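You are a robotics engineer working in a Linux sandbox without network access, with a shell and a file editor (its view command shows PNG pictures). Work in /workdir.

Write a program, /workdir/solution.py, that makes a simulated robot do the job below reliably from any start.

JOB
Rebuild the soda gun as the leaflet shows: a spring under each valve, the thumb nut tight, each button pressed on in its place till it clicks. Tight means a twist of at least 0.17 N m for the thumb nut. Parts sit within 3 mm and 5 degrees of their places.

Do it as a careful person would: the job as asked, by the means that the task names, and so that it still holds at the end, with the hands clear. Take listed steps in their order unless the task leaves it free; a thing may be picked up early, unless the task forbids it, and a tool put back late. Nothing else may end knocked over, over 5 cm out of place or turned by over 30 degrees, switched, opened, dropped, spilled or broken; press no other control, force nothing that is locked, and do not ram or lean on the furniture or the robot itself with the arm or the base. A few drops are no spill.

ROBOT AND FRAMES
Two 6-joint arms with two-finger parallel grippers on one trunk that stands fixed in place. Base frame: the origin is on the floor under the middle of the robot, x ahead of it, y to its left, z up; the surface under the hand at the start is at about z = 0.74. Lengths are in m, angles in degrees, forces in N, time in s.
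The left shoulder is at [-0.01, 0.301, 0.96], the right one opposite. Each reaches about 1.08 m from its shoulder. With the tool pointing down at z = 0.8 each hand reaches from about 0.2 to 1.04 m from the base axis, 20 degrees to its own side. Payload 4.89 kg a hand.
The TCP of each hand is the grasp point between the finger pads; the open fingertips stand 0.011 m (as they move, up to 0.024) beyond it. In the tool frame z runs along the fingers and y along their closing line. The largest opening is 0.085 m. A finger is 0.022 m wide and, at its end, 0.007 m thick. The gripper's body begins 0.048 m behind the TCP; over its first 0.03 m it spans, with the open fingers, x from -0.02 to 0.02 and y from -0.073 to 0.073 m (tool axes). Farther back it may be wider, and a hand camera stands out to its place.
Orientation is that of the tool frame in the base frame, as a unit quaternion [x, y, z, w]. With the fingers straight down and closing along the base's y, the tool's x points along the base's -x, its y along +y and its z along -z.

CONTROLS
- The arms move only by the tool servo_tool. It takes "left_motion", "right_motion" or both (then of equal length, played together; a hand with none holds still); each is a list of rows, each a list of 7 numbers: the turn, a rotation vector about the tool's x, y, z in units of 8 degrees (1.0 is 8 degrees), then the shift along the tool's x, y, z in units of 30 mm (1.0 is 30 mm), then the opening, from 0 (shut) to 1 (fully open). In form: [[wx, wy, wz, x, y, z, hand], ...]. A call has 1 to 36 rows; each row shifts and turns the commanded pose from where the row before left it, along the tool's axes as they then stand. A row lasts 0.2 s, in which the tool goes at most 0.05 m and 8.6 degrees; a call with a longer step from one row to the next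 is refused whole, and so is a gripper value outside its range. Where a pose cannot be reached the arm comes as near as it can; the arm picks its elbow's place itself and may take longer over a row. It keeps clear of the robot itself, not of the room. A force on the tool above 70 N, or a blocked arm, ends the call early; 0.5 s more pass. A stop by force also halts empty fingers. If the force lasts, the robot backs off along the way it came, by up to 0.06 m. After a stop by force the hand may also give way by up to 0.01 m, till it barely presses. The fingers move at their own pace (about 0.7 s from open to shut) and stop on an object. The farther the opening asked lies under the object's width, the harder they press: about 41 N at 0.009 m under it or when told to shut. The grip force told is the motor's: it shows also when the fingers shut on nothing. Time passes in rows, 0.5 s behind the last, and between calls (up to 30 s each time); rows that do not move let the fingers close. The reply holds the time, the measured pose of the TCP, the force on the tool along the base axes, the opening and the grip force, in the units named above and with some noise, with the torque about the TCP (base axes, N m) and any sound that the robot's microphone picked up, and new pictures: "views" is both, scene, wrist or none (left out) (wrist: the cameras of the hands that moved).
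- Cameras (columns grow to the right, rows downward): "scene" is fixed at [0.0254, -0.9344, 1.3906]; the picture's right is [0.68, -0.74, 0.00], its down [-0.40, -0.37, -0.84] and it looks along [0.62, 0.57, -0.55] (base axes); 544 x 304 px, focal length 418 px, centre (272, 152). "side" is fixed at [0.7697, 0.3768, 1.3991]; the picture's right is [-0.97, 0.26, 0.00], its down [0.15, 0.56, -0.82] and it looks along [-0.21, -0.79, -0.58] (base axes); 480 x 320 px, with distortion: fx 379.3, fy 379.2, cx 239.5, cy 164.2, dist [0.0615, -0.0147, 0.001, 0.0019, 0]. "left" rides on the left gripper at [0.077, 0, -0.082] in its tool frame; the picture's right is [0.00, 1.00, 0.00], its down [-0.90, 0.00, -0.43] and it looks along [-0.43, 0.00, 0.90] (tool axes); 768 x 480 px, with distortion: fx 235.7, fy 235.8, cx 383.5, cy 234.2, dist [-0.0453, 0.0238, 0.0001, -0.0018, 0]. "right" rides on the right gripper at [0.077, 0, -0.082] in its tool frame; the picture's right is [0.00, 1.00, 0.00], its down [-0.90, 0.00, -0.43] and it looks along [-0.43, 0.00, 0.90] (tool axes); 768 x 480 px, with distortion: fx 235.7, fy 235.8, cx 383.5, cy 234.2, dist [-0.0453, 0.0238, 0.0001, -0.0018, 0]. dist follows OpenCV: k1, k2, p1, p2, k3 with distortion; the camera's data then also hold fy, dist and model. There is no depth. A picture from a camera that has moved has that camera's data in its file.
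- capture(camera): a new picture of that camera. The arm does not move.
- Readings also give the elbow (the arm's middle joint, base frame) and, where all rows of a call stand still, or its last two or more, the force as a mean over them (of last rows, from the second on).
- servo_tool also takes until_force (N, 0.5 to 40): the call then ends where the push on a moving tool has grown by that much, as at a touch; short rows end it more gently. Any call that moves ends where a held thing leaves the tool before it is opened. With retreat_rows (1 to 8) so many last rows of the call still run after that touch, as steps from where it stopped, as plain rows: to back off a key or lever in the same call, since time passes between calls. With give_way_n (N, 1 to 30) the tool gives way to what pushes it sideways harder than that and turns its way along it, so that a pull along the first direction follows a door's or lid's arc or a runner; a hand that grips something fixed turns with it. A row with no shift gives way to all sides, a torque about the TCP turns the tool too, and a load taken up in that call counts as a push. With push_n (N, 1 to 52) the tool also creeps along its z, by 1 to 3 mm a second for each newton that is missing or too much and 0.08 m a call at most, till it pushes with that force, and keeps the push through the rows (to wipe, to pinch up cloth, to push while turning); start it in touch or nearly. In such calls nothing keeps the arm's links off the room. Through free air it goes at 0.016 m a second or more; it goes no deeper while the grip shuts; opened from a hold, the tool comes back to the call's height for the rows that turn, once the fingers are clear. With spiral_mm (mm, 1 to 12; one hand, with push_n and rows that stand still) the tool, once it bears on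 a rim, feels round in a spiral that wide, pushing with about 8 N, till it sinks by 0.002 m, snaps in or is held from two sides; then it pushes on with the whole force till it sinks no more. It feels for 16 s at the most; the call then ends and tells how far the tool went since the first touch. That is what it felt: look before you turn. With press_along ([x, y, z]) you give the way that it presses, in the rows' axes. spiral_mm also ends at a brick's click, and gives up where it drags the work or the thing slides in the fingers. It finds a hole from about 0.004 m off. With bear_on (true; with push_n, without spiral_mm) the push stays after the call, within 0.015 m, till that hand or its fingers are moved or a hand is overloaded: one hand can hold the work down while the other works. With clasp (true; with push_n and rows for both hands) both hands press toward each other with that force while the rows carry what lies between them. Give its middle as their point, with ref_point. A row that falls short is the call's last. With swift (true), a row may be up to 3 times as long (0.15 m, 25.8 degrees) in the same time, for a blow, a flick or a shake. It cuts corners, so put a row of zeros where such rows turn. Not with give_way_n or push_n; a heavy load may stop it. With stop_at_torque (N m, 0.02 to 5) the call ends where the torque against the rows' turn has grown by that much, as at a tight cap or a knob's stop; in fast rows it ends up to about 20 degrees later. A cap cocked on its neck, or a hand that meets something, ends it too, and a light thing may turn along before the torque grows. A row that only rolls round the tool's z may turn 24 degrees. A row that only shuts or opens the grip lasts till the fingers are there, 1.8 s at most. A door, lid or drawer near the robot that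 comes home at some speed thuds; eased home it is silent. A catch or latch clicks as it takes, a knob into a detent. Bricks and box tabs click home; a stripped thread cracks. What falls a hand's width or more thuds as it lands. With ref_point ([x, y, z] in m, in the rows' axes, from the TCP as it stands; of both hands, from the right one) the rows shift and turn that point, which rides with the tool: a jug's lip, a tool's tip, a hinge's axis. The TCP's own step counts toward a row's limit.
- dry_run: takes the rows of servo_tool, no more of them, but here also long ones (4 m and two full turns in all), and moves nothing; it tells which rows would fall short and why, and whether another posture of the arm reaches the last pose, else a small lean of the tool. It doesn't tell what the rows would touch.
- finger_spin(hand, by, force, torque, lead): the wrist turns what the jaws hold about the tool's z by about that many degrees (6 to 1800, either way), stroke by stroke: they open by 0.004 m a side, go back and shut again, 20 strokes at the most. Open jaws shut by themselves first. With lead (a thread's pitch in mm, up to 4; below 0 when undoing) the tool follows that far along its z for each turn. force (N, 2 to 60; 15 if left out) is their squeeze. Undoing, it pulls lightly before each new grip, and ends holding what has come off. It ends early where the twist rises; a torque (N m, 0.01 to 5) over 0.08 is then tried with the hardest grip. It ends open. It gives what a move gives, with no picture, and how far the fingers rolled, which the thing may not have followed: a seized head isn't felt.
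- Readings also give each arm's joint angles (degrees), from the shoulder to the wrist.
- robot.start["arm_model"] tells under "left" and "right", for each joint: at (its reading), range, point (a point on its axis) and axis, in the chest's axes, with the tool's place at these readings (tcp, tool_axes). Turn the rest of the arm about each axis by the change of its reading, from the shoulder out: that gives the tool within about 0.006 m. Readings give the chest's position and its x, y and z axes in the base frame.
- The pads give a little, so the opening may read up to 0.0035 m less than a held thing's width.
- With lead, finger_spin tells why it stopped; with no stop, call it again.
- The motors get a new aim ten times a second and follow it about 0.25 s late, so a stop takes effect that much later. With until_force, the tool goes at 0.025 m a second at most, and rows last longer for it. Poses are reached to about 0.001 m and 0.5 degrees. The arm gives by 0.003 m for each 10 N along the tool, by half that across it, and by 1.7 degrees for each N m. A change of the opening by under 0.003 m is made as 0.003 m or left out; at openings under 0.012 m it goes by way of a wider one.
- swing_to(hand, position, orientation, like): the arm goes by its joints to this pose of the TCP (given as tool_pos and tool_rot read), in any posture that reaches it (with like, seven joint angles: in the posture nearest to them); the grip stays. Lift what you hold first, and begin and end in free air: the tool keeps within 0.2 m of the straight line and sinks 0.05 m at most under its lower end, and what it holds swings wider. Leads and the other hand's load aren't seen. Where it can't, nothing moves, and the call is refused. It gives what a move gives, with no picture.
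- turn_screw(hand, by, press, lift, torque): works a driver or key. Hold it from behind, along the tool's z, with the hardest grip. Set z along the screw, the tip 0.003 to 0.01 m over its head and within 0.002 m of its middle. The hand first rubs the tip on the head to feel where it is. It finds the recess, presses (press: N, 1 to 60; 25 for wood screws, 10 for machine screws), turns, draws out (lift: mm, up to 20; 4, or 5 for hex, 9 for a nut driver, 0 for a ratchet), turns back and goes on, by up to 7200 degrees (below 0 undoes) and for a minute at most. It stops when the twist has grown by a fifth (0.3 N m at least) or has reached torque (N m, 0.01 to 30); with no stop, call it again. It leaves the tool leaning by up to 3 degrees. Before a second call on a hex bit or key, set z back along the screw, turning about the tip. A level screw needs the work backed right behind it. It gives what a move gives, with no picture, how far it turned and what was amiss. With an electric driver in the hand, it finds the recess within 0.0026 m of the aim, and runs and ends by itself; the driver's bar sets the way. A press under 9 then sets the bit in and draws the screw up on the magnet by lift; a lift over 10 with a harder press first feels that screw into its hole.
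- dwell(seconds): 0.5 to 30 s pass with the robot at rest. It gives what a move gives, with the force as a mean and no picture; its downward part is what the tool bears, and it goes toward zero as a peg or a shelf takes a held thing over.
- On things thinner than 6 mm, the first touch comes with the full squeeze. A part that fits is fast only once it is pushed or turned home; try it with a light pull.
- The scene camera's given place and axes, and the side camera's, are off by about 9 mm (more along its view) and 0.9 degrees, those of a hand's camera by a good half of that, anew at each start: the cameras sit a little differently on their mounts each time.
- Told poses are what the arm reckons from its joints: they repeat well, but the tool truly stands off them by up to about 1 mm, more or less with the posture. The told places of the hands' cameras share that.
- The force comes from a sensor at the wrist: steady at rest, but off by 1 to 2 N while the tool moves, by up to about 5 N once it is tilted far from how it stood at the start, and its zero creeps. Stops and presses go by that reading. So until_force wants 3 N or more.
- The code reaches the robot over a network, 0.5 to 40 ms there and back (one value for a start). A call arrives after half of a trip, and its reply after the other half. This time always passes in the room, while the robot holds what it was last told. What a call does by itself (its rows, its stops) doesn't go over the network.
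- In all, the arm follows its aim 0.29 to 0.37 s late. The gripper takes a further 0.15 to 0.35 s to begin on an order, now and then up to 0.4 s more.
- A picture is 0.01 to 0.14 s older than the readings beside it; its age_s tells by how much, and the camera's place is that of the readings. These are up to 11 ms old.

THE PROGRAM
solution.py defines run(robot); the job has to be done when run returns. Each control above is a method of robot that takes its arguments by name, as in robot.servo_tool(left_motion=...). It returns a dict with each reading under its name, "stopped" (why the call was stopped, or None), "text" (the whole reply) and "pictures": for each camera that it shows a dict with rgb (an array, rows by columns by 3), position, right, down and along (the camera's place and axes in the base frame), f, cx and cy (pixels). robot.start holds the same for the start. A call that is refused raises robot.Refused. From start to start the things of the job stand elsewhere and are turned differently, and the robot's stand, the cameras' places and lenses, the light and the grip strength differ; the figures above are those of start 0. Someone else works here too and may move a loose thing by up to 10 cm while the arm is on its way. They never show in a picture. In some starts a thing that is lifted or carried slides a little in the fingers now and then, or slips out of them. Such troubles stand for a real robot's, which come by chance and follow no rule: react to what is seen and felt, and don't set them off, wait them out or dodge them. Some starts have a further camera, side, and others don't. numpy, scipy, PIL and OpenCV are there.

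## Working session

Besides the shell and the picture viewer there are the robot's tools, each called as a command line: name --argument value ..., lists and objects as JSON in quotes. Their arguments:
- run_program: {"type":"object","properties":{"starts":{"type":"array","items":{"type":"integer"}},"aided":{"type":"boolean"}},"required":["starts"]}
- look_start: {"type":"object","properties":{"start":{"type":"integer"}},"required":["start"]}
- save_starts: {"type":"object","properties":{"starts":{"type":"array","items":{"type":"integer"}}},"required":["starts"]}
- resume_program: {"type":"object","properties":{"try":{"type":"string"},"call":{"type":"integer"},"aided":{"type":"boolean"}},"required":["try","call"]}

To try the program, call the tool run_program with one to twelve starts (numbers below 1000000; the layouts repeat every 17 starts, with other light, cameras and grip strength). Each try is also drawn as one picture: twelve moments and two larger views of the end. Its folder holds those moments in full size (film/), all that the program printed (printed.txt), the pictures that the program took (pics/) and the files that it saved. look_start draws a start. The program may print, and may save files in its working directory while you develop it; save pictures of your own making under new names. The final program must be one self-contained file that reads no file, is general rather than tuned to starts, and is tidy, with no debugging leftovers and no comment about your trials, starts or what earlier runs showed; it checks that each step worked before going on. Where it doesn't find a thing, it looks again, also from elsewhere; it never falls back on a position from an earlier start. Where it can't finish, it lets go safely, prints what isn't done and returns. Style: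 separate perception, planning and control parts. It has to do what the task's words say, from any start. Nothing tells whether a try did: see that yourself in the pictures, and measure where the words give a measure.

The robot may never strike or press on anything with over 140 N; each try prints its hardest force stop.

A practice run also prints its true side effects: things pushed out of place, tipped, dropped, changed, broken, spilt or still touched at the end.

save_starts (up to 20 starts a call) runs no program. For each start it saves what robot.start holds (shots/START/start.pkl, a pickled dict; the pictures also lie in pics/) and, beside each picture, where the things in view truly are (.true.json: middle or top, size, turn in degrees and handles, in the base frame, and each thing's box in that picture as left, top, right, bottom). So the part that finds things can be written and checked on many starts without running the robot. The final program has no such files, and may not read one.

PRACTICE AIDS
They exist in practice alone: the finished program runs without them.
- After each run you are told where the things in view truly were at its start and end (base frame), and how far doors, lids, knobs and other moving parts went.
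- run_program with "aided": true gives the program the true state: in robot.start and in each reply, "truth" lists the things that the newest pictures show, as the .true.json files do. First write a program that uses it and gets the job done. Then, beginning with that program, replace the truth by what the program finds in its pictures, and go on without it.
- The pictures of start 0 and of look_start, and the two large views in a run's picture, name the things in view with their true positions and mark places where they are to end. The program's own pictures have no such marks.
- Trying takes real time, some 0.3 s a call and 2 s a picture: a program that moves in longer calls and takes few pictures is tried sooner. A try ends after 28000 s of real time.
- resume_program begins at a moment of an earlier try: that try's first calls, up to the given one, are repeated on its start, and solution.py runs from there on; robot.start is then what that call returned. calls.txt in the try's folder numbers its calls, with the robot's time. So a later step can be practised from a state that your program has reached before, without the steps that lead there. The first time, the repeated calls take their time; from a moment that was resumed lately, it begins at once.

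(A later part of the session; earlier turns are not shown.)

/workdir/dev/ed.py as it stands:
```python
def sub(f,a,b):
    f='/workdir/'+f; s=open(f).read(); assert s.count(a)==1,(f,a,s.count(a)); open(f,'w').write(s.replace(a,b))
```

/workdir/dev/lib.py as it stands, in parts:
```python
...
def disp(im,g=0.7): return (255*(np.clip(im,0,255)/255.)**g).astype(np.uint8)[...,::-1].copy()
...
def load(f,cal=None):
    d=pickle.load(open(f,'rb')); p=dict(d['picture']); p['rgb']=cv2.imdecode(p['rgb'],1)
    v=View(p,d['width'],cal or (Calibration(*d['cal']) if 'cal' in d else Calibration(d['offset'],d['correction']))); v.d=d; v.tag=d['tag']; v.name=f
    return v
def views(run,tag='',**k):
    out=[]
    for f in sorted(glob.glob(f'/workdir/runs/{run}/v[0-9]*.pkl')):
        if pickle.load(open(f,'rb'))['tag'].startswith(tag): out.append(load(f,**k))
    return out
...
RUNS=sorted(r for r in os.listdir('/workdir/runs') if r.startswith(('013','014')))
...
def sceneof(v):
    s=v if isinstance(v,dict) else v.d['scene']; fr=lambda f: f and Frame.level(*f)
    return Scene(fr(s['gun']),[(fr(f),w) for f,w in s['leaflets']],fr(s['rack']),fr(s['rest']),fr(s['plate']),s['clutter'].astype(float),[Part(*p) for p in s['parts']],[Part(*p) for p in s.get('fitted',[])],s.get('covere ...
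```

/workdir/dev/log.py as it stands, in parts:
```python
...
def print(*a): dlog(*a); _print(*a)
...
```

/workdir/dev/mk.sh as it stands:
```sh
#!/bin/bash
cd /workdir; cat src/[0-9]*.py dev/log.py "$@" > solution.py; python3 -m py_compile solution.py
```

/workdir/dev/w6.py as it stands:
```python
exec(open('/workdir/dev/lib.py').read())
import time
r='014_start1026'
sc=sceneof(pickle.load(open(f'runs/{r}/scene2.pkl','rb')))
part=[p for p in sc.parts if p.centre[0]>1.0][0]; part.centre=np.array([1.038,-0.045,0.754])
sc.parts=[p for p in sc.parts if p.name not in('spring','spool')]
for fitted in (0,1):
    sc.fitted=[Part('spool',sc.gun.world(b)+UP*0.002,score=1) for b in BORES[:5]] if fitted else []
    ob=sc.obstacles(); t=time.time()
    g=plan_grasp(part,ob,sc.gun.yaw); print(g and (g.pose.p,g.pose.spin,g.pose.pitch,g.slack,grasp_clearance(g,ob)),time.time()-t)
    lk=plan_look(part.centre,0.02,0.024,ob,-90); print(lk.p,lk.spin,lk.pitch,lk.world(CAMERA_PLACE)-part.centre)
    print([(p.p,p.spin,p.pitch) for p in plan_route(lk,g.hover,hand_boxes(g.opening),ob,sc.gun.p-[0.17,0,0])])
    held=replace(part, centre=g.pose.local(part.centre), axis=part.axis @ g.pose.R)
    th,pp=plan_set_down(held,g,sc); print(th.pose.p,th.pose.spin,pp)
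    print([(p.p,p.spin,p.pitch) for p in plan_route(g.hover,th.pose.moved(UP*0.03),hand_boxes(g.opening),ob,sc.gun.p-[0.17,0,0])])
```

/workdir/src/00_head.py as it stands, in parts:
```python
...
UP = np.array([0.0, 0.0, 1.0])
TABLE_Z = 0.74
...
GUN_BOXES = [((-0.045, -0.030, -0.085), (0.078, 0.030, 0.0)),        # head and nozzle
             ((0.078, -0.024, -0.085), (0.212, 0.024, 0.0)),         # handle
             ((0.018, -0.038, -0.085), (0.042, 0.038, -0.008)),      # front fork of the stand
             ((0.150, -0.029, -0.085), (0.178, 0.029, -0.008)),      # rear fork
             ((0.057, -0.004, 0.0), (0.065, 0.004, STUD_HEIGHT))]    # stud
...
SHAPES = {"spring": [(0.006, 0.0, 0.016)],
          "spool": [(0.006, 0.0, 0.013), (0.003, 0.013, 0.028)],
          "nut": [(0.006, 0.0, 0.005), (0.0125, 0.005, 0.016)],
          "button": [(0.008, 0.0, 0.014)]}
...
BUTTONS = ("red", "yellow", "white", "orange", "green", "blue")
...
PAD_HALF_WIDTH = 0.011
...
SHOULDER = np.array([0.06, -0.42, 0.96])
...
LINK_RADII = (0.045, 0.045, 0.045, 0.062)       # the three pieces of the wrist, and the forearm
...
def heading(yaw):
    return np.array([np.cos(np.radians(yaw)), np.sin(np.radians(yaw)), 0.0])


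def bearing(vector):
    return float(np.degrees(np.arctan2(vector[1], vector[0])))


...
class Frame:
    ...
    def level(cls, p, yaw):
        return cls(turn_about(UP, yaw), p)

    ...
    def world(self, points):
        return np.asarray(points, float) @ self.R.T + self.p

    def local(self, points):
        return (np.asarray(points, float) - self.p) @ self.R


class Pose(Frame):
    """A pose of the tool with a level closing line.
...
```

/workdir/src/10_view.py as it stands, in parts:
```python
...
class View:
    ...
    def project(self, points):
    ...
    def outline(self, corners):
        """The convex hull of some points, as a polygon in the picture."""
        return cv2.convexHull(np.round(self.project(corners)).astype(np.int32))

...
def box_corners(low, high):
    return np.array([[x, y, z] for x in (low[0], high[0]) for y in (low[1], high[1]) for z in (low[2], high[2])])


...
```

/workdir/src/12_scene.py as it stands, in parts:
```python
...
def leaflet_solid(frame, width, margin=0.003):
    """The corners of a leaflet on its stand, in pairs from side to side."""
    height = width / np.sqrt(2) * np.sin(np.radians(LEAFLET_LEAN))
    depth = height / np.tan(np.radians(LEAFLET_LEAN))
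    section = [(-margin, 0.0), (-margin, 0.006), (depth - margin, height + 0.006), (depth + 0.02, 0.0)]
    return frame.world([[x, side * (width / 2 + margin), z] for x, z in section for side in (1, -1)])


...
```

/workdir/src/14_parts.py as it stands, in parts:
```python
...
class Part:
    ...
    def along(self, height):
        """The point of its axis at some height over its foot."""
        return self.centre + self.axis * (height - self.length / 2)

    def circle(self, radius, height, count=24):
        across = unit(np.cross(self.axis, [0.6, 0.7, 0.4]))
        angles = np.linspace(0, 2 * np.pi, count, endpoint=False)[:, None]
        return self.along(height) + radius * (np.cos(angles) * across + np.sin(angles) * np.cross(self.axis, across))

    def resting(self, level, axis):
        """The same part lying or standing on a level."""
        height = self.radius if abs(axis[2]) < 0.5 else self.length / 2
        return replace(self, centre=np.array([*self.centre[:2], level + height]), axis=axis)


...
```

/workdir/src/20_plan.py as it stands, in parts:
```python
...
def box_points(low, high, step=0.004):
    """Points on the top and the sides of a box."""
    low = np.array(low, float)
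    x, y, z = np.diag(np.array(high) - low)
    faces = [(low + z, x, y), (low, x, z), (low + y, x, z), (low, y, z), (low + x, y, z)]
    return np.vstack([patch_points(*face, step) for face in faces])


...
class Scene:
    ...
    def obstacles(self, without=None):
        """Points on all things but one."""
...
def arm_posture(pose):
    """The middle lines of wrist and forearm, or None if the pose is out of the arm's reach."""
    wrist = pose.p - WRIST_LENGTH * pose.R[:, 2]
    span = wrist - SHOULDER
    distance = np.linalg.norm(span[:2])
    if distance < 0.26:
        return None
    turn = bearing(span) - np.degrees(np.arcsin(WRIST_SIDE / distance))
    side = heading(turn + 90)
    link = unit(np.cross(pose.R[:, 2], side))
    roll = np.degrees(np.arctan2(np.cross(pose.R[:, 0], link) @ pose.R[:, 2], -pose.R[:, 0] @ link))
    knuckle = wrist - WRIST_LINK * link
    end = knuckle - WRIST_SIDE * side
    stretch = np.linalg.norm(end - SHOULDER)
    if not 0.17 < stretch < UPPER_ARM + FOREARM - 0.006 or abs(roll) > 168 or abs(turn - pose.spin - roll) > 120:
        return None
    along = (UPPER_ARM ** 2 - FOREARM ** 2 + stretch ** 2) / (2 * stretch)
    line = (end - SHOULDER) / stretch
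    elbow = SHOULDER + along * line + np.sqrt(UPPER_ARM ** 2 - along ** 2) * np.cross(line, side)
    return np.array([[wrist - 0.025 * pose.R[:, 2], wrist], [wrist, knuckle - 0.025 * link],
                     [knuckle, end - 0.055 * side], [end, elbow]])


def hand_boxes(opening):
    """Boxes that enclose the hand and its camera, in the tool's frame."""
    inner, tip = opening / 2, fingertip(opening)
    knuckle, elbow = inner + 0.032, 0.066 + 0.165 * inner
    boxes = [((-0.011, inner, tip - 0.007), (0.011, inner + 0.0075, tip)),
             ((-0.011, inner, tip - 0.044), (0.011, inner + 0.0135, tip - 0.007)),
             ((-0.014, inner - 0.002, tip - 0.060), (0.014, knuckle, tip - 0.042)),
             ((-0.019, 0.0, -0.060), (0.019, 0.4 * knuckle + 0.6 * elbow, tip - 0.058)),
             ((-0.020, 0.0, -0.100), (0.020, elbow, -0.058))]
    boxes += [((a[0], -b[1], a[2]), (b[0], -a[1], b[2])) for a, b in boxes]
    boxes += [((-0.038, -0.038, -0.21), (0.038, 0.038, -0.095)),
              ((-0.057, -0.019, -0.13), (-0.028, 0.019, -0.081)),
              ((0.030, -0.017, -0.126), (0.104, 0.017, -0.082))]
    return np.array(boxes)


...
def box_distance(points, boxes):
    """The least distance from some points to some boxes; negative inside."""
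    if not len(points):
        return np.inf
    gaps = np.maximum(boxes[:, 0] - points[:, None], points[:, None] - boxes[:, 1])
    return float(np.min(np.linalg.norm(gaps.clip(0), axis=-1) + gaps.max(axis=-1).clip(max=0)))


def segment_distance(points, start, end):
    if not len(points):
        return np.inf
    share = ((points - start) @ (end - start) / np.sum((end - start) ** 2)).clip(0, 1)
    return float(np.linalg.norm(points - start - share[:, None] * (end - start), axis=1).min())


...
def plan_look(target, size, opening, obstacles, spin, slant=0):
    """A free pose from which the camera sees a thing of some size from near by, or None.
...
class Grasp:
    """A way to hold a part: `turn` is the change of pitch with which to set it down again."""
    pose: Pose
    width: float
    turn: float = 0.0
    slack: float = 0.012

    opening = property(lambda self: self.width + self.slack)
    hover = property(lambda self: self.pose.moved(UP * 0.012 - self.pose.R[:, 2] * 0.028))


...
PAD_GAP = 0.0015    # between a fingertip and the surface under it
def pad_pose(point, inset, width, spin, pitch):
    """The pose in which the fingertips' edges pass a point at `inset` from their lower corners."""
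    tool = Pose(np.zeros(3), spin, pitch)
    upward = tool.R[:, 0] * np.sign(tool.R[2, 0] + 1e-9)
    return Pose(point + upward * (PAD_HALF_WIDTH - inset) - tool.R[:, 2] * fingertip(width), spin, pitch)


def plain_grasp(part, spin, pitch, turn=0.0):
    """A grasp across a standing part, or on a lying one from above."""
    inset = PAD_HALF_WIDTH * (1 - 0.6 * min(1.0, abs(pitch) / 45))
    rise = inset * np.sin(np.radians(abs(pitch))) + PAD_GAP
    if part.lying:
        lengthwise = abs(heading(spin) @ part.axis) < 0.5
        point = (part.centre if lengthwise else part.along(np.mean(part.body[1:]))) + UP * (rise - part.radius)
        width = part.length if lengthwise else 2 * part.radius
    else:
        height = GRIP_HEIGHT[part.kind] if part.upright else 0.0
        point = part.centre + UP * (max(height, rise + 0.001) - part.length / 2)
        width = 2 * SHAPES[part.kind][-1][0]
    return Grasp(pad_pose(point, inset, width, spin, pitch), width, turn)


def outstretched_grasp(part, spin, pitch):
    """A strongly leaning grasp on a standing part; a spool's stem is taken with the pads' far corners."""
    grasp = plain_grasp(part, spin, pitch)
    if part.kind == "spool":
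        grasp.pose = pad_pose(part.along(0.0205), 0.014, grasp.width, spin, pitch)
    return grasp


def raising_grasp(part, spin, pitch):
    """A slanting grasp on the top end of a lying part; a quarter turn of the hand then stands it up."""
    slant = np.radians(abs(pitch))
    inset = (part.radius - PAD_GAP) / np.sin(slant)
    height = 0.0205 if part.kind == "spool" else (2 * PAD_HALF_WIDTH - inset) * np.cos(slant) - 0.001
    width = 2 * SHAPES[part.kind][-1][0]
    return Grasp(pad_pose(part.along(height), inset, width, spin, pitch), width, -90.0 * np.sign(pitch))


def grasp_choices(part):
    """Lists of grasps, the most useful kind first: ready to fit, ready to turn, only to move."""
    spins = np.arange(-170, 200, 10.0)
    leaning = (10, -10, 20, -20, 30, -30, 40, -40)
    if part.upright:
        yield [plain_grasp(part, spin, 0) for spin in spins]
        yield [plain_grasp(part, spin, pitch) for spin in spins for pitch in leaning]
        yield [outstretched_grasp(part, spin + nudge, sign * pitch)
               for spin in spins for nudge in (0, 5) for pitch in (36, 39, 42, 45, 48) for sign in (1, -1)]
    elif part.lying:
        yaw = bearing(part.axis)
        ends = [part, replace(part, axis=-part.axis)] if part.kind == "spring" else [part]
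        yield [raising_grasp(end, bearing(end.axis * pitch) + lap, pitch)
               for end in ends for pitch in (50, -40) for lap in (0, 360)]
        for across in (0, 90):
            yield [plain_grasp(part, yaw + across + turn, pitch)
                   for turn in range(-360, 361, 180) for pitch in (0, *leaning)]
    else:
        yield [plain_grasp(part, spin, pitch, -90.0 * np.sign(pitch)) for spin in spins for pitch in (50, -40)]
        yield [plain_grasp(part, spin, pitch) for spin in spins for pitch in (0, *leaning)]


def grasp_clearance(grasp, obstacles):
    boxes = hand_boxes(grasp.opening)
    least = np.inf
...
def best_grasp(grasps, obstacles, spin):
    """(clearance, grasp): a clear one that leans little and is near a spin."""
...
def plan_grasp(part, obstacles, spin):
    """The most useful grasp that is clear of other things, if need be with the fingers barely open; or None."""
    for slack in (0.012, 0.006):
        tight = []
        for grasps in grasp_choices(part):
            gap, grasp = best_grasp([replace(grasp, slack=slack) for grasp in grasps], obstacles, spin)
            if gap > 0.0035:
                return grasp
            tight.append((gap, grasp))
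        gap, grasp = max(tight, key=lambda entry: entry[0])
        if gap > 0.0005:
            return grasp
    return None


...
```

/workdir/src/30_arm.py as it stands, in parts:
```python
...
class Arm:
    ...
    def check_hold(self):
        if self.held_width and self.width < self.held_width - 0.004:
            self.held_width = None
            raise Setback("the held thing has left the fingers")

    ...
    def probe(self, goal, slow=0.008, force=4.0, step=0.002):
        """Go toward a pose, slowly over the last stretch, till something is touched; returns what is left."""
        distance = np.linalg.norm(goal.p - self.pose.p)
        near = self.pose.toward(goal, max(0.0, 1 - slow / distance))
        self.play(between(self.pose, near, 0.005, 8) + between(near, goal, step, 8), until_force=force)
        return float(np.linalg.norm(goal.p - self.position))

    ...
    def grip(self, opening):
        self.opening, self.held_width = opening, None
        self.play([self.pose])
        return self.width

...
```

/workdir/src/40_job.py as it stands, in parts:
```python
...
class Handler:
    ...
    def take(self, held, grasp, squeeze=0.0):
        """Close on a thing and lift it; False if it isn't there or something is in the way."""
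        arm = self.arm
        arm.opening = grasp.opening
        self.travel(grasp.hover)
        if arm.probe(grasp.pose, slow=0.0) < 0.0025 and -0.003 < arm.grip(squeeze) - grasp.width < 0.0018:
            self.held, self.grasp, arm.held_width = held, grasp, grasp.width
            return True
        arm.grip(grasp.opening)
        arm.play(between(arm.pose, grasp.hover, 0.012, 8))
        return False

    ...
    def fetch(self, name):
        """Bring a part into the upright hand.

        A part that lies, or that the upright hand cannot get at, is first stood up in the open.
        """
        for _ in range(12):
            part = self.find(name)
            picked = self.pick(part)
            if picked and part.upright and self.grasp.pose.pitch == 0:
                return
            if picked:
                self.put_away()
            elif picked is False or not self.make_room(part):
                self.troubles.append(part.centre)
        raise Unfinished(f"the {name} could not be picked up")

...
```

```bash
cd /workdir; cat > /tmp/v.py <<'E'
exec(open('/workdir/dev/lib.py').read())
vs=views('020_start23','inspect spool 1.0'); sc=sceneof(vs[-1]); part=[p for p in sc.parts if p.centre[0]>1.0][0]
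stems=np.array([p.along(0.028) for p in sc.fitted]); gun=sc.gun.world(box_points(*GUN_BOXES[0],0.002)); 
for P in (Pose([1.0197,-0.0397,0.7788],-10,-45),Pose([1.0211,-0.0424,0.7773],-5,-39)):
    L=arm_posture(P); print([round(segment_distance(gun,*l)*1e3,1) for l in L[2:]],[round(segment_distance(stems,*l)*1e3,1) for l in L[2:]],np.linalg.norm(L[3,0]-SHOULDER))
sc.fitted=[]; ob=sc.obstacles(without=part)
for pitch in (36,38,40,42,44):
  for spin in (-12,-9,-6,-3,0):
    g=replace(outstretched_grasp(part,spin,-pitch),slack=0.006); L=arm_posture(g.pose)
    if L is None: continue
    B=hand_boxes(g.opening); Q=g.pose.local(ob); Q=Q[np.linalg.norm(Q,axis=1)<0.3]; d=[box_distance(Q,B[i:i+1]) for i in range(len(B))]
    print(pitch,spin,'hand %.1f(%d) arm-gun %.1f arm-stems %.1f str %.0f'%(1e3*min(d),np.argmin(d),segment_distance(gun,*L[3])*1e3,segment_distance(stems,*L[3])*1e3,1e3*np.linalg.norm(L[3,0]-SHOULDER)))
E
python3 /tmp/v.py; sed -n '/p-39/,/put_away/p' runs/020_start23/log.txt | cut -c1-150
```

```text
[59.2, 60.5] [45.6, 61.9] 0.8095682823126625
[80.6, 80.6] [65.2, 69.1] 0.8108386042311818
38 -3 hand 2.9(8) arm-gun 84.2 arm-stems 71.4 str 810
38 0 hand 1.6(8) arm-gun 83.5 arm-stems 70.8 str 807
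40 -6 hand 4.7(8) arm-gun 76.6 arm-stems 66.7 str 810
40 -3 hand 3.1(8) arm-gun 75.6 arm-stems 65.0 str 806
40 0 hand 1.6(8) arm-gun 74.9 arm-stems 63.6 str 803
42 -6 hand 4.8(8) arm-gun 67.8 arm-stems 61.0 str 807
42 -3 hand 3.2(8) arm-gun 66.8 arm-stems 59.2 str 803
42 0 hand 1.6(8) arm-gun 66.1 arm-stems 55.8 str 799
44 -9 hand 7.2(8) arm-gun 60.4 arm-stems 59.6 str 809
44 -6 hand 5.1(8) arm-gun 58.8 arm-stems 56.3 str 804
44 -3 hand 3.2(8) arm-gun 57.9 arm-stems 54.3 str 800
44 0 hand 1.6(8) arm-gun 57.1 arm-stems 48.6 str 796
> plan_grasp  -> Grasp([ 1.0211 -0.0424  0.7773] s-5 p-39 w0.006 turn0) 1.0s
  #216 servo7  t458.4 p[1.0031, -0.0404, 0.8113] F[0.2, 1.8, 1.9] w0.0179 f0 
  #217 servo8 {'until_force': 4.0} t460.6 p[1.0209, -0.0423, 0.7779] F[-0.1, 1.6, 1.4] w0.0179 f0 
  #218 servo1  t461.8 p[1.021, -0.0423, 0.7777] F[0.0, 1.6, 1.5] w0.0059 f35 
  #219 servo4  t463.3 p[1.0043, -0.0405, 0.8108] F[0.6, 1.4, 0.9] w0.0059 f35 
> pick (., spool[ 1.0385 -0.044   0.754 ] 0.65) -> True 1.1s
  #220 servo19  t467.9 p[0.5637, -0.2169, 0.807] F[0.3, 2.1, 1.5] w0.0059 f35 
  #221 servo9 {'until_force': 4.0} t470.5 p[0.5635, -0.217, 0.7776] F[1.0, 1.3, 2.9] w0.0059 f35 {'stopped': "stopped in row 9 (right hand): the force
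  #222 servo2  t471.5 p[0.5635, -0.217, 0.7776] F[0.6, 1.2, 2.1] w0.0179 f0 
  #223 servo4  t472.9 p[0.5466, -0.2156, 0.8115] F[0.7, 1.7, 1.0] w0.0179 f0 
> put_away (.) -> None 0.3s
```

```bash
cd /workdir; python3 - <<'E'
exec(open('/workdir/dev/ed.py').read())
f='src/20_plan.py'
sub(f,'end - 0.055 * side','end - 0.03 * side')
sub(f,'(36, 39, 42, 45, 48)','(36, 38, 40, 42, 45, 48)')
sub(f,'''    for slack in (0.012, 0.006):
        tight = []
        for grasps in grasp_choices(part):
            gap, grasp = best_grasp([replace(grasp, slack=slack) for grasp in grasps], obstacles, spin)
            if gap > 0.0035:
                return grasp
            tight.append((gap, grasp))
        gap, grasp = max(tight, key=lambda entry: entry[0])
        if gap > 0.0005:
            return grasp
    return None
''','''    tight = []
    for grasps in grasp_choices(part):
        for slack in (0.012, 0.007):
            gap, grasp = best_grasp([replace(grasp, slack=slack) for grasp in grasps], obstacles, spin)
            if gap > 0.0033:
                return grasp
            tight.append((gap, grasp))
    gap, grasp = max(tight, key=lambda entry: entry[0])
    return grasp if gap > 0.0005 else None
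''')
E
python3 dev/w6.py | grep '^(arr'; (python3 dev/u13.py 0 1 2 3 4 5 6 7 8 > /tmp/a0 & python3 dev/u13.py 9 10 11 12 13 14 15 16 > /tmp/a1; wait); cat /tmp/a0 /tmp/a1
```

```text
(array([ 1.0198, -0.0434,  0.7764]), -5.0, -42.0, 0.012, 0.0009182157342395164) 2.1522951126098633
0 3s plate -0.0 (5, 0.0) spool[ 0.703 -0.179] g=s89 p50 sl12 gap3.6 lean=0.0
1 4s plate -0.0 (0, 0.0) spool[ 0.662 -0.133] g=s91 p50 sl12 gap3.7 lean=0.0
2 3s plate -0.045 (4, 0.0) spring[ 0.928 -0.076] g=s-20 p-40 sl12 gap4.6 lean=0.0
3 4s plate 0.035 (7, 0.0) spring[ 0.788 -0.343] g=s-21 p10 sl12 gap7.4 lean=0.0
4 3s plate -0.0 (-4, 0.0) 
5 9s plate 0.025 (-9, 0.0) green[ 0.734 -0.339] g=s0 p-30 sl12 gap8.2 lean=0.0
6 12s plate -0.0 (5, 0.0) spring[ 0.738 -0.236] g=s-90 p0 sl12 gap3.4 lean=0.0 | spring[ 0.922 -0.047] g=s-140 p10 sl12 gap10.5 lean=0.0 | spool[ 0.966 -0.052] g=s-150 p20 sl12 gap12.4 lean=0.0 | spool[ 1.037 -0.044] g=s-5 p-42 sl7 gap2.1 lean=50 | yellow[ 0.786 -0.169] g=s0 p-40 sl12 gap8.7 lean=0.0
7 3s plate -0.0 (-54, 0.0) 
8 3s plate -0.0 (13, 0.0) 
9 3s plate -0.0 (26, 0.0) 
10 3s plate -0.0 (29, 0.0) 
11 3s plate -0.0 (-21, 0.0) 
12 3s plate -0.0 (7, 0.0) 
13 4s plate -0.0 (-23, 0.0) white[ 0.971 -0.252] g=s-120 p10 sl12 gap11.3 lean=0.0
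14 3s plate -0.0 (-20, 0.0) 
15 3s plate -0.0 (-7, 0.0) 
16 8s plate 0.0 (-25, 0.0) spring[ 0.783 -0.27 ] g=s0 p-30 sl12 gap8.7 lean=0.0Traceback (most recent call last):
  File "/workdir/dev/w6.py", line 12, in <module>
    print([(p.p,p.spin,p.pitch) for p in plan_route(lk,g.hover,hand_boxes(g.opening),ob,sc.gun.p-[0.17,0,0])])
                                                       ^^^^^^^
AttributeError: 'NoneType' object has no attribute 'hover'
```

```bash
cd /workdir; cat > /tmp/v.py <<'E'
exec(open('/workdir/dev/lib.py').read())
scs=[sceneof(pickle.load(open('runs/014_start1026/scene2.pkl','rb'))),sceneof(views('019_start6','inspect spool 1.0')[0]),sceneof(views('020_start23','inspect spool 1.0')[0])]
for sc in scs:
  part=[p for p in sc.parts if p.centre[0]>1.0][0]; part.centre=np.array([1.038,-0.045,0.754])+[*(sc.gun.p-[0.8402,-0.2186,0.825])]
  sc.parts=[p for p in sc.parts if p.name not in('spring','spool')]; sc.fitted=[]; ob=sc.obstacles(without=part)
  print(sc.gun.p,sc.leaflets[0][0].p,sc.leaflets[0][0].yaw,sc.leaflets[0][1])
  for pitch in (38,40,42):
   for spin in (-5,0):
    g=replace(outstretched_grasp(part,spin,-pitch),slack=0.007); L=arm_posture(g.pose)
    if L is None: continue
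    B=hand_boxes(g.opening); Q=g.pose.local(ob); Q=Q[np.linalg.norm(Q,axis=1)<0.3]; d=[box_distance(Q,B[i:i+1]) for i in range(len(B))]
    print(pitch,spin,'hand %.1f(%d) cam %.1f'%(1e3*min(d),np.argmin(d),1e3*d[-1]),[round(1e3*(segment_distance(ob,*l)-r),1) for l,r in zip(L,LINK_RADII)],'str %.0f'%(1e3*np.linalg.norm(L[3,0]-SHOULDER)),'all %.1f'%(1e3*grasp_clearance(g,ob)))
  g=plan_grasp(part,ob,-90); print(g.pose.spin,g.pose.pitch,g.slack,grasp_clearance(g,ob))
E
python3 /tmp/v.py | sed 's/np.float64//g'
```

```text
[ 0.8401 -0.2182  0.825 ] [ 0.9588 -0.3102  0.74  ] -1.0 0.4243819111034233
38 0 hand -2.5(8) cam 20.1 [147.5, 81.5, 38.5, 21.5] str 806 all -2.5
40 -5 hand 0.1(8) cam 14.9 [141.6, 82.9, 31.2, 14.2] str 808 all 0.1
40 0 hand -2.5(8) cam 14.9 [143.2, 78.5, 29.8, 12.9] str 802 all -2.5
42 -5 hand 1.0(8) cam 9.7 [136.6, 73.7, 22.4, 5.4] str 805 all 1.0
42 0 hand -2.4(8) cam 9.7 [138.7, 72.0, 21.0, 4.1] str 799 all -2.4
-5.0 -42.0 0.012 0.0010084050176713856
[ 0.8394 -0.219   0.825 ] [ 0.9564 -0.3115  0.74  ] 0.0 0.42499999999999993
38 -5 hand -0.6(8) cam 19.8 [146.7, 91.8, 39.8, 22.8] str 811 all -0.6
38 0 hand -3.0(8) cam 19.8 [147.5, 81.6, 38.5, 21.5] str 805 all -3.0
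40 -5 hand -0.1(8) cam 14.6 [141.6, 82.5, 31.2, 14.2] str 807 all -0.1
40 0 hand -3.0(8) cam 14.6 [143.1, 78.6, 29.8, 12.9] str 801 all -3.0
42 -5 hand -0.1(8) cam 9.3 [136.6, 73.3, 22.4, 5.4] str 804 all -0.1
42 0 hand -3.0(8) cam 9.3 [138.7, 71.6, 21.0, 4.1] str 798 all -3.0Traceback (most recent call last):
  File "/tmp/v.py", line 13, in <module>
    g=plan_grasp(part,ob,-90); print(g.pose.spin,g.pose.pitch,g.slack,grasp_clearance(g,ob))
                                     ^^^^^^
AttributeError: 'NoneType' object has no attribute 'pose'
```

```bash
cd /workdir; python3 - <<'E'
exec(open('/workdir/dev/ed.py').read())
f='src/20_plan.py'
sub(f,'''             ((-0.014, inner - 0.002, tip - 0.060), (0.014, knuckle, tip - 0.042)),
             ((-0.019, 0.0, -0.060), (0.019, 0.4 * knuckle + 0.6 * elbow, tip - 0.058)),
             ((-0.020, 0.0, -0.100), (0.020, elbow, -0.058))]
''','''             ((-0.014, inner - 0.002, tip - 0.060), (0.014, knuckle, tip - 0.042)),
             ((-0.020, 0.0, -0.100), (0.020, elbow, -0.064))]
    link = np.linspace([knuckle, tip - 0.054], [elbow, -0.076], 6)
    boxes += [((-0.019, 0.0, back), (0.019, outer, front)) for (_, front), (outer, back) in zip(link, link[1:])]
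''')
E
python3 /tmp/v.py | sed 's/np.float64//g'; cat > /tmp/v2.py <<'E'
exec(open('/workdir/dev/lib.py').read())
v=views('020_start23','inspect spool 1.0')[0]; sc=sceneof(v); im=disp(v.rgb,0.45)
for b in hand_boxes(v.opening)[:-3]:
    if b[0][1]<0 and b[1][1]<=0: cv2.polylines(im,[v.outline(v.tool.world(box_corners(*b)))],True,(0,255,0),1)
c=leaflet_solid(*sc.leaflets[0],0.001); cv2.polylines(im,[v.project(np.linspace(c[2],c[4],20)).astype(np.int32)],False,(0,0,255),1)
cv2.imwrite('pics/a.png',cv2.resize(im[::-1,::-1],None,fx=1.5,fy=1.5))
E
python3 /tmp/v2.py
```

```text
[ 0.8401 -0.2182  0.825 ] [ 0.9588 -0.3102  0.74  ] -1.0 0.4243819111034233
38 0 hand 3.3(14) cam 20.1 [147.5, 81.5, 38.5, 21.5] str 806 all 3.3
40 -5 hand 6.9(14) cam 14.9 [141.6, 82.9, 31.2, 14.2] str 808 all 6.9
40 0 hand 3.4(14) cam 14.9 [143.2, 78.5, 29.8, 12.9] str 802 all 3.4
42 -5 hand 7.5(14) cam 9.7 [136.6, 73.7, 22.4, 5.4] str 805 all 5.4
42 0 hand 3.5(14) cam 9.7 [138.7, 72.0, 21.0, 4.1] str 799 all 3.5
-5.0 -40.0 0.012 0.0056183049251853565
[ 0.8394 -0.219   0.825 ] [ 0.9564 -0.3115  0.74  ] 0.0 0.42499999999999993
38 -5 hand 5.3(14) cam 19.8 [146.7, 91.8, 39.8, 22.8] str 811 all 5.3
38 0 hand 2.7(14) cam 19.8 [147.5, 81.6, 38.5, 21.5] str 805 all 2.7
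40 -5 hand 5.6(14) cam 14.6 [141.6, 82.5, 31.2, 14.2] str 807 all 5.6
40 0 hand 2.7(14) cam 14.6 [143.1, 78.6, 29.8, 12.9] str 801 all 2.7
42 -5 hand 5.7(14) cam 9.3 [136.6, 73.3, 22.4, 5.4] str 804 all 5.4
42 0 hand 2.7(14) cam 9.3 [138.7, 71.6, 21.0, 4.1] str 798 all 2.7
-5.0 -40.0 0.012 0.003965072000503689
[ 0.8404 -0.2184  0.825 ] [ 0.9604 -0.3142  0.74  ] 0.0 0.42442999999999975
38 0 hand 5.1(15) cam 20.8 [147.6, 81.5, 38.5, 21.5] str 806 all 5.1
40 -5 hand 9.2(14) cam 15.6 [141.2, 83.5, 31.2, 14.2] str 808 all 9.2
40 0 hand 6.2(14) cam 15.6 [143.2, 78.5, 29.8, 12.9] str 802 all 6.2
42 -5 hand 9.4(14) cam 10.3 [136.0, 74.3, 22.4, 5.4] str 805 all 5.4
42 0 hand 6.2(14) cam 10.3 [138.7, 72.7, 21.0, 4.1] str 799 all 4.1
-5.0 -40.0 0.012 0.0076562676480217435
```

View /workdir/pics/a.png

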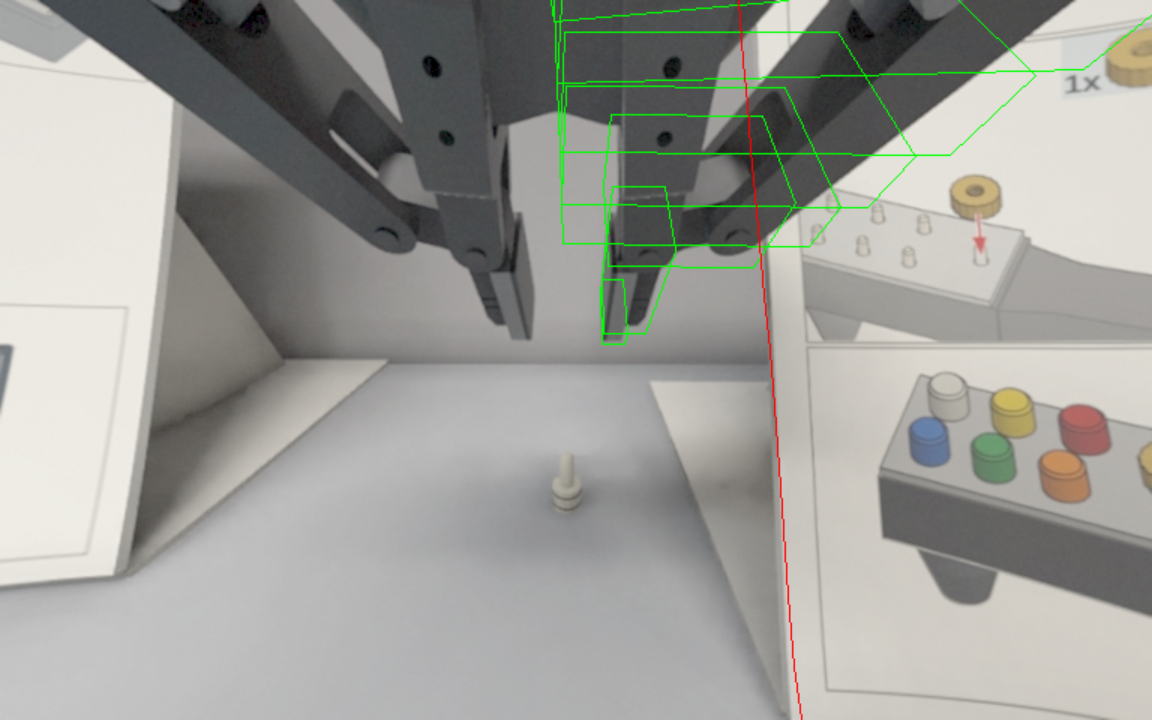

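```bash
cd /workdir; for r in 016_start4 020_start23; do grep -B3 -A0 'held thing left' runs/$r/log.txt | cut -c1-230; done; sed -n '/56.4\|0.8564/,+3p' runs/016_start5/log.txt | cut -c1-420 | head -8;  grep -B12 '0.8579' runs/016_start4/log.txt | cut -c1-160
```

```text
  #66 servo1  t130.9 p[0.6862, -0.0615, 0.7713] F[-0.1, 0.6, 0.6] w0.0120 f34 
> take (., Grasp([ 0.6865 -0.0611  0.7711] s-90 p0 w0.012 turn0)) -> True 0.1s
  #67 servo4  t132.4 p[0.6864, -0.0616, 0.811] F[-0.4, 0.0, -0.3] w0.0120 f35 
  #68 servo12  t133.9 p[0.6865, -0.0614, 0.895] F[-0.1, 0.1, -0.1] w0.0000 f28 {'stopped': 'stopped in row 5 (right hand): the held thing left the tool; the commanded pose is now the measured one'}
--
  #262 servo1  t561.1 p[0.7193, -0.4879, 0.7813] F[-0.3, 0.1, 0.8] w0.0061 f33 
> take (., Grasp([ 0.7195 -0.4883  0.781 ] s-90 p0 w0.006 turn0)) -> True 0.0s
  #263 servo4  t562.6 p[0.7196, -0.4883, 0.8211] F[0.2, 0.0, 0.2] w0.0061 f34 
  #264 servo19  t565.0 p[0.7197, -0.4659, 0.9299] F[0.2, -0.9, -0.2] w0.0000 f28 {'stopped': 'stopped in row 7 (right hand): the held thing left the tool; the commanded pose is now the measured one', 'heard': 'thud'}
  #360 servo1  t922.4 p[0.7874, -0.4792, 0.7711] F[0.1, 0.4, 1.0] w0.0156 f36 
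  #361 servo4  t923.8 p[0.7874, -0.4792, 0.8108] F[0.1, 0.0, 0.7] w0.0156 f37 
> pick (., blue[ 0.7873 -0.4792  0.747 ] 0.80) -> True 0.1s
  #362 servo17  t925.8 p[0.7876, -0.479, 0.895] F[-0.1, -0.1, 0.2] w0.0000 f30 {'stopped': 'stopped in row 5 (right hand): the held thing left the tool; the commanded pose is now the measured one', 'heard': 'thud, thud'}
  #100 servo12 {'until_force': 4.0} t203.7 p[0.7767, -0.1929, 0.8564] F[0.2, -1.1, 0.6] w0.0120 f34 {'stopped': "stopped in row 11 (right hand): the force on the tool changed by as much as was asked; the commanded pose now lies on the row's line, as far along as the tool got"}
  #101 servo3 {'push_n': 4, 'spiral_mm': 5} t206.4 p[0.7766, -0.1932, 0.8503] F[-0.4, 0.4, 1.1] w0.0120 f35 {'stopped': 'stopped in row 3 (right hand): it sank and bears again, or is held from two sides; the commanded pose is now the measured one', 'the right tool went since the first touch': [-0.0002, 0.0, -0.0056]}
> lower  -> 0.0058 0.3s
  #102 servo2  t207.4 p[0.7766, -0.1932, 0.8502] F[-0.1, 0.5, 0.0] w0.0203 f0 
  #148 servo14  t303.3 p[0.7951, -0.5674, 0.8077] F[-0.2, 0.4, 0.6] w0.0240 f0 
  #149 swing  t304.1 p[0.7945, -0.5665, 0.8068] F[-0.1, 0.3, 0.4] w0.0240 f0 
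  #150 look inspect spool 0.7946 -0.4902 0.7540
> inspect (., spool[ 0.7946 -0.4902  0.754 ] 0.79) -> spool[ 0.7949 -0.4907  0.754 ] 0.70 0.7s
> fit_spool (., 0) -> True 1.1s
  #224 servo12  t481.6 p[0.5845, -0.3714, 0.8192] F[0.0, 0.1, 0.7] w0.0239 f0 
  #225 swing  t482.5 p[0.5846, -0.3714, 0.8193] F[-0.2, 0.0, 1.1] w0.0239 f0 
  #226 look inspect spool 0.5848 -0.2943 0.7660
> inspect (., spool[ 0.5848 -0.2943  0.766 ] 0.68) -> spool[ 0.5848 -0.2951  0.766 ] 0.79 0.8s
> plan_grasp  -> Grasp([ 0.5848 -0.2951  0.793 ] s-90 p0 w0.006 turn0) 0.0s
  #227 servo4  t484.6 p[0.585, -0.2949, 0.8333] F[0.1, -0.8, 0.5] w0.0181 f0 
  #228 servo8 {'until_force': 4.0} t486.8 p[0.5848, -0.2951, 0.7929] F[-0.5, 0.3, 1.0] w0.0181 f0 
  #229 servo1  t488.4 p[0.5848, -0.2951, 0.7928] F[-0.6, 0.2, 1.0] w0.0061 f33 
> take (., Grasp([ 0.5848 -0.2951  0.793 ] s-90 p0 w0.006 turn0)) -> True 0.0s
  #230 servo4  t489.8 p[0.5849, -0.2952, 0.8336] F[-0.4, -0.1, 0.0] w0.0061 f33 
  #231 servo16  t494.2 p[0.7544, -0.1686, 0.8998] F[0.2, 0.4, 0.7] w0.0061 f33 
  #232 servo17 {'until_force': 4.0} t497.9 p[0.7543, -0.1686, 0.8579] F[-0.3, 0.4, 2.4] w0.0061 f33 {'stopped': "stopped in row 16 (right hand): the force on th
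> lower  -> 0.0081 0.5s
  #233 servo2  t499.5 p[0.7542, -0.1686, 0.8579] F[-0.4, 0.0, 0.9] w0.0141 f0 
```

```bash
cd /workdir; dev/mk.sh; cat > dev/w7.py <<'E'
exec(open('/workdir/dev/lib.py').read())
import time
rng=np.random.default_rng(int(sys.argv[1])); res=[]
for r in RUNS[int(sys.argv[1])::2]:
    L=int(r[-4:])%17; sc=sceneof(pickle.load(open(f'runs/{r}/scene2.pkl','rb')))
    order=[p for n,c in (('spring',6),('spool',6),('nut',1))+tuple((b,1) for b in BUTTONS) for p in sorted([q for q in sc.parts if q.name==n][:c],key=lambda p:np.linalg.norm(p.centre-SHOULDER))]
    for k,p in enumerate(order):
        sc.parts=order[k+1:]
        if k==12: sc.plate=None
        ob=sc.obstacles(); low=ob[ob[:,2]<0.757]; tree=cKDTree(low[:,:2])
        d=heading(rng.uniform(0,360)); dist=rng.exponential(0.06); ax=heading(bearing(d)+90+rng.normal(0,25))
        q=replace(p,score=0.9).resting(TABLE_Z,ax if p.kind!='nut' and rng.random()<0.85 else UP*(1 if p.kind in('spring','spool') else rng.choice([1,-1])))
        if sc.level(q.centre)>TABLE_Z: q=q.resting(sc.level(q.centre),q.axis)
        def hit(q):
            if sc.level(q.centre)>TABLE_Z: return False
            pts=np.vstack([q.circle(rr,h,8) for rr,a,b in SHAPES[q.kind] for h in (a,b)])
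            return tree.query(pts[:,:2])[0].min()<0.0025
        for _ in range(int(dist/0.002)):
            n=replace(q,centre=q.centre+d*0.002); n=n.resting(sc.level(n.centre),n.axis)
            if hit(n) and not hit(q): break
            q=n
        if hit(q): continue
        sc.parts=sc.parts+[q]
        g=plan_grasp(q,sc.obstacles(without=q),sc.gun.yaw); how='ok'
        if g is None: how='room' if plan_grasp(q,replace(sc,parts=[]).obstacles(),sc.gun.yaw) else 'NONE'
        lk=plan_look(q.centre,0.02,2*q.radius+0.012,sc.obstacles(),sc.gun.yaw)
        if lk is None: how='NOLOOK'
        res.append(how)
        if how!='ok': print(L,how,q.name,q.centre.round(3),'gun-local',sc.gun.local(q.centre)[:2].round(3),'axis',q.axis.round(1),'reach %.2f'%np.linalg.norm((q.centre-SHOULDER)[:2]),'leaf %.3f'%-sc.leaflets[0][0].local(q.centre)[0],flush=True)
print(Counter(res))
E
(python3 dev/w7.py 0 > /tmp/a0 & python3 dev/w7.py 1 > /tmp/a1; wait); cat /tmp/a0 /tmp/a1
```

```text
0 NONE spool [ 0.715 -0.157  0.746] gun-local [-0.112  0.025] axis [-0. -1.  0.] reach 0.71 leaf 0.117
2 NONE spring [ 0.903 -0.118  0.746] gun-local [-0.051  0.163] axis [0.9 0.4 0. ] reach 0.90 leaf -0.038
2 NONE spring [ 1.038 -0.095  0.746] gun-local [-0.073  0.298] axis [0.4 0.9 0. ] reach 1.03 leaf -0.173
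4 NONE spring [ 0.874 -0.09   0.746] gun-local [-0.081  0.133] axis [0.4 0.9 0. ] reach 0.88 leaf 0.010
6 NONE spring [ 0.949 -0.115  0.746] gun-local [-0.103  0.109] axis [-0.5  0.9  0. ] reach 0.94 leaf 0.013
6 NONE spool [1.035 0.031 0.754] gun-local [-0.249  0.195] axis [0. 0. 1.] reach 1.07 leaf -0.070
6 NOLOOK spool [ 1.068 -0.09   0.754] gun-local [-0.128  0.228] axis [0. 0. 1.] reach 1.06 leaf -0.105
8 NONE spring [ 0.7   -0.058  0.746] gun-local [-0.11 -0.09] axis [-0.7 -0.7  0. ] reach 0.74 leaf 0.219
8 NONE spool [ 0.846 -0.109  0.746] gun-local [-0.06   0.056] axis [-0.5 -0.9  0. ] reach 0.85 leaf 0.073
8 NONE red [ 0.585 -0.282  0.748] gun-local [ 0.113 -0.205] axis [0.5 0.9 0. ] reach 0.54 leaf 0.334
10 NONE spring [0.668 0.121 0.746] gun-local [-0.39  -0.021] axis [-0.8 -0.6  0. ] reach 0.81 leaf 0.156
10 room spool [ 0.752 -0.229  0.746] gun-local [-0.04   0.062] axis [-1.   0.1  0. ] reach 0.72 leaf 0.068
10 NONE spool [ 0.747 -0.086  0.746] gun-local [-0.183  0.058] axis [ 1.  -0.2  0. ] reach 0.76 leaf 0.074
12 NONE spring [ 0.588 -0.072  0.746] gun-local [-0.096 -0.202] axis [-0.1  1.   0. ] reach 0.63 leaf 0.326
14 room spring [ 0.482 -0.416  0.746] gun-local [ 0.098 -0.258] axis [-1.  -0.1  0. ] reach 0.42 leaf 0.382
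14 NONE spring [ 0.536 -0.278  0.746] gun-local [-0.041 -0.204] axis [0.4 0.9 0. ] reach 0.50 leaf 0.332
14 room spring [ 0.569 -0.566  0.746] gun-local [ 0.248 -0.172] axis [-0.9  0.4  0. ] reach 0.53 leaf 0.292
14 NONE green [ 0.851 -0.535  0.748] gun-local [0.217 0.111] axis [-0.3  0.9  0. ] reach 0.80 leaf 0.010
16 NONE spring [ 0.898 -0.211  0.746] gun-local [0.043 0.058] axis [ 0.8 -0.6  0. ] reach 0.86 leaf 0.058
16 NONE white [ 0.909 -0.175  0.748] gun-local [0.006 0.069] axis [ 0.7 -0.7  0. ] reach 0.88 leaf 0.047
Counter({'ok': 151, 'NONE': 16, 'room': 3, 'NOLOOK': 1})
1 NONE spring [ 0.593 -0.313  0.746] gun-local [ 0.094 -0.097] axis [-0.2 -1.   0. ] reach 0.54 leaf 0.190
1 NONE yellow [ 0.625 -0.061  0.748] gun-local [-0.157 -0.065] axis [1.  0.2 0. ] reach 0.67 leaf 0.160
3 room spring [ 0.774 -0.329  0.746] gun-local [0.06  0.084] axis [-0.6 -0.8  0. ] reach 0.72 leaf 0.045
3 NONE spool [ 0.486 -0.358  0.746] gun-local [ 0.089 -0.204] axis [0.5 0.9 0. ] reach 0.43 leaf 0.333
3 NONE spool [ 0.594 -0.321  0.746] gun-local [ 0.051 -0.096] axis [-0.4 -0.9  0. ] reach 0.54 leaf 0.224
3 room spool [ 0.756 -0.423  0.746] gun-local [0.154 0.066] axis [ 1.  -0.2  0. ] reach 0.70 leaf 0.066
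3 room spool [ 0.764 -0.296  0.746] gun-local [0.027 0.074] axis [1.  0.1 0. ] reach 0.72 leaf 0.053
5 NONE spring [ 0.695 -0.099  0.746] gun-local [-0.121 -0.095] axis [-0.6 -0.8  0. ] reach 0.71 leaf 0.213
5 NONE yellow [ 0.9   -0.244  0.748] gun-local [0.024 0.11 ] axis [-0.  1.  0.] reach 0.86 leaf 0.010
7 NONE spring [ 0.963 -0.203  0.746] gun-local [-0.017  0.124] axis [-0.6  0.8  0. ] reach 0.93 leaf 0.013
9 NONE spring [ 0.65  -0.377  0.746] gun-local [ 0.058 -0.091] axis [-0.7 -0.7  0. ] reach 0.59 leaf 0.225
11 NONE spool [ 0.641 -0.287  0.746] gun-local [ 0.118 -0.099] axis [ 0.1 -1.   0. ] reach 0.60 leaf 0.233
13 NONE spool [ 0.833 -0.052  0.746] gun-local [-0.266 -0.058] axis [-0.8  0.6  0. ] reach 0.86 leaf 0.177
13 NONE spool [ 0.973 -0.447  0.746] gun-local [0.128 0.083] axis [0.7 0.7 0. ] reach 0.91 leaf 0.037
13 room spool [ 0.973 -0.384  0.746] gun-local [0.065 0.083] axis [-0.6 -0.8  0. ] reach 0.91 leaf 0.037
13 NONE yellow [ 0.945 -0.346  0.747] gun-local [0.027 0.055] axis [-0. -0. -1.] reach 0.89 leaf 0.065
15 NONE spring [ 0.795 -0.216  0.746] gun-local [0.048 0.055] axis [ 0.4 -0.9  0. ] reach 0.76 leaf 0.070
Counter({'ok': 134, 'NONE': 13, 'room': 4})
```

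```bash
cd /workdir; python3 - <<'E'
exec(open('/workdir/dev/ed.py').read())
f='src/20_plan.py'
sub(f,'''    """A way to hold a part: `turn` is the change of pitch with which to set it down again."""
    pose: Pose
    width: float
    turn: float = 0.0
    slack: float = 0.012
''','''    """A way to hold a part."""
    pose: Pose
    width: float
    turn: float = 0.0       # the change of pitch with which to set it down again
    slack: float = 0.012    # how much wider the fingers open for it
    rough: bool = False     # whether it may turn between them as they close
''')
sub(f,'''def raising_grasp(part, spin, pitch):''','''def rough_grasp(part, spin, pitch, aside):
    """A grasp from any side, with the pads off the part's middle by `aside`; it only serves to move the part."""
    middle, forward, closing = part.along(np.mean(part.body[1:])), heading(spin), heading(spin + 90)
    outline = np.vstack([part.circle(radius, height, 12) for radius, low, high in SHAPES[part.kind]
                         for height in np.linspace(low, high, 4)]) - middle
    across = outline[np.abs(outline @ forward - aside) < PAD_HALF_WIDTH + 0.003] @ closing
    inset, rise = pad_lean(pitch)
    point = middle + forward * aside + closing * (across.min() + across.max()) / 2 + UP * (outline[:, 2].min() + rise)
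    return Grasp(pad_pose(point, inset, 0.012, spin, pitch), np.ptp(across), rough=True)


def raising_grasp(part, spin, pitch):''')
sub(f,'''    inset = PAD_HALF_WIDTH * (1 - 0.6 * min(1.0, abs(pitch) / 45))
    rise = inset * np.sin(np.radians(abs(pitch))) + PAD_GAP
    if part.lying:''','''    inset, rise = pad_lean(pitch)
    if part.lying:''')
sub(f,'''def plain_grasp(part, spin''','''def pad_lean(pitch):
    """Which point of a leaning fingertip's edge to grip with: its inset, and its least height over the surface."""
    inset = PAD_HALF_WIDTH * (1 - 0.6 * min(1.0, abs(pitch) / 45))
    return inset, inset * np.sin(np.radians(abs(pitch))) + PAD_GAP


def plain_grasp(part, spin''')
sub(f,'''        yield [plain_grasp(part, spin, pitch) for spin in spins for pitch in (0, *leaning)]

''','''        yield [plain_grasp(part, spin, pitch) for spin in spins for pitch in (0, *leaning)]
    ways = [(pitch, 0.0) for pitch in (0, *leaning, 50, -50)] + list(product((0, 15, -15), (0.006, -0.006)))
    yield [rough_grasp(part, spin, pitch, aside) for spin in spins for pitch, aside in ways]

''')
f='src/40_job.py'
sub(f,'''        if arm.probe(grasp.pose, slow=0.0) < 0.0025 and -0.003 < arm.grip(squeeze) - grasp.width < 0.0018:
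            self.held, self.grasp, arm.held_width = held, grasp, grasp.width
''','''        least = 0.004 if grasp.rough else grasp.width - 0.003
        if arm.probe(grasp.pose, slow=0.0) < 0.0025 and least < arm.grip(squeeze) < grasp.width + 0.0018:
            self.held, self.grasp, arm.held_width = held, grasp, arm.width
''')
sub(f,'''if picked and part.upright and self.grasp.pose.pitch == 0:''','''if picked and part.upright and self.grasp.pose.pitch == 0 and not self.grasp.rough:''')
sub('src/30_arm.py','''self.width < self.held_width - 0.004:''','''self.width < 0.4 * self.held_width + 0.0001:''')
E
grep -n 'held_width' src/*.py | head -20
(python3 dev/w7.py 0 > /tmp/a0 & python3 dev/w7.py 1 > /tmp/a1; wait); cat /tmp/a0 /tmp/a1
```

```text
src/30_arm.py:21:        self.held_width = None
src/30_arm.py:69:        if self.held_width and self.width < 0.4 * self.held_width + 0.0001:
src/30_arm.py:70:            self.held_width = None
src/30_arm.py:109:        self.opening, self.held_width = opening, None
src/30_arm.py:115:        self.held_width = None
src/40_job.py:176:            self.held, self.grasp, arm.held_width = held, grasp, arm.width
src/40_job.py:328:        if self.arm.held_width:
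src/40_job.py:472:            if self.arm.held_width:
2 NONE spring [ 1.038 -0.095  0.746] gun-local [-0.073  0.298] axis [0.4 0.9 0. ] reach 1.03 leaf -0.173
6 NONE spool [1.035 0.031 0.754] gun-local [-0.249  0.195] axis [0. 0. 1.] reach 1.07 leaf -0.070
6 NOLOOK spool [ 1.068 -0.09   0.754] gun-local [-0.128  0.228] axis [0. 0. 1.] reach 1.06 leaf -0.105
Counter({'ok': 168, 'NONE': 2, 'NOLOOK': 1})
Counter({'ok': 151})
```

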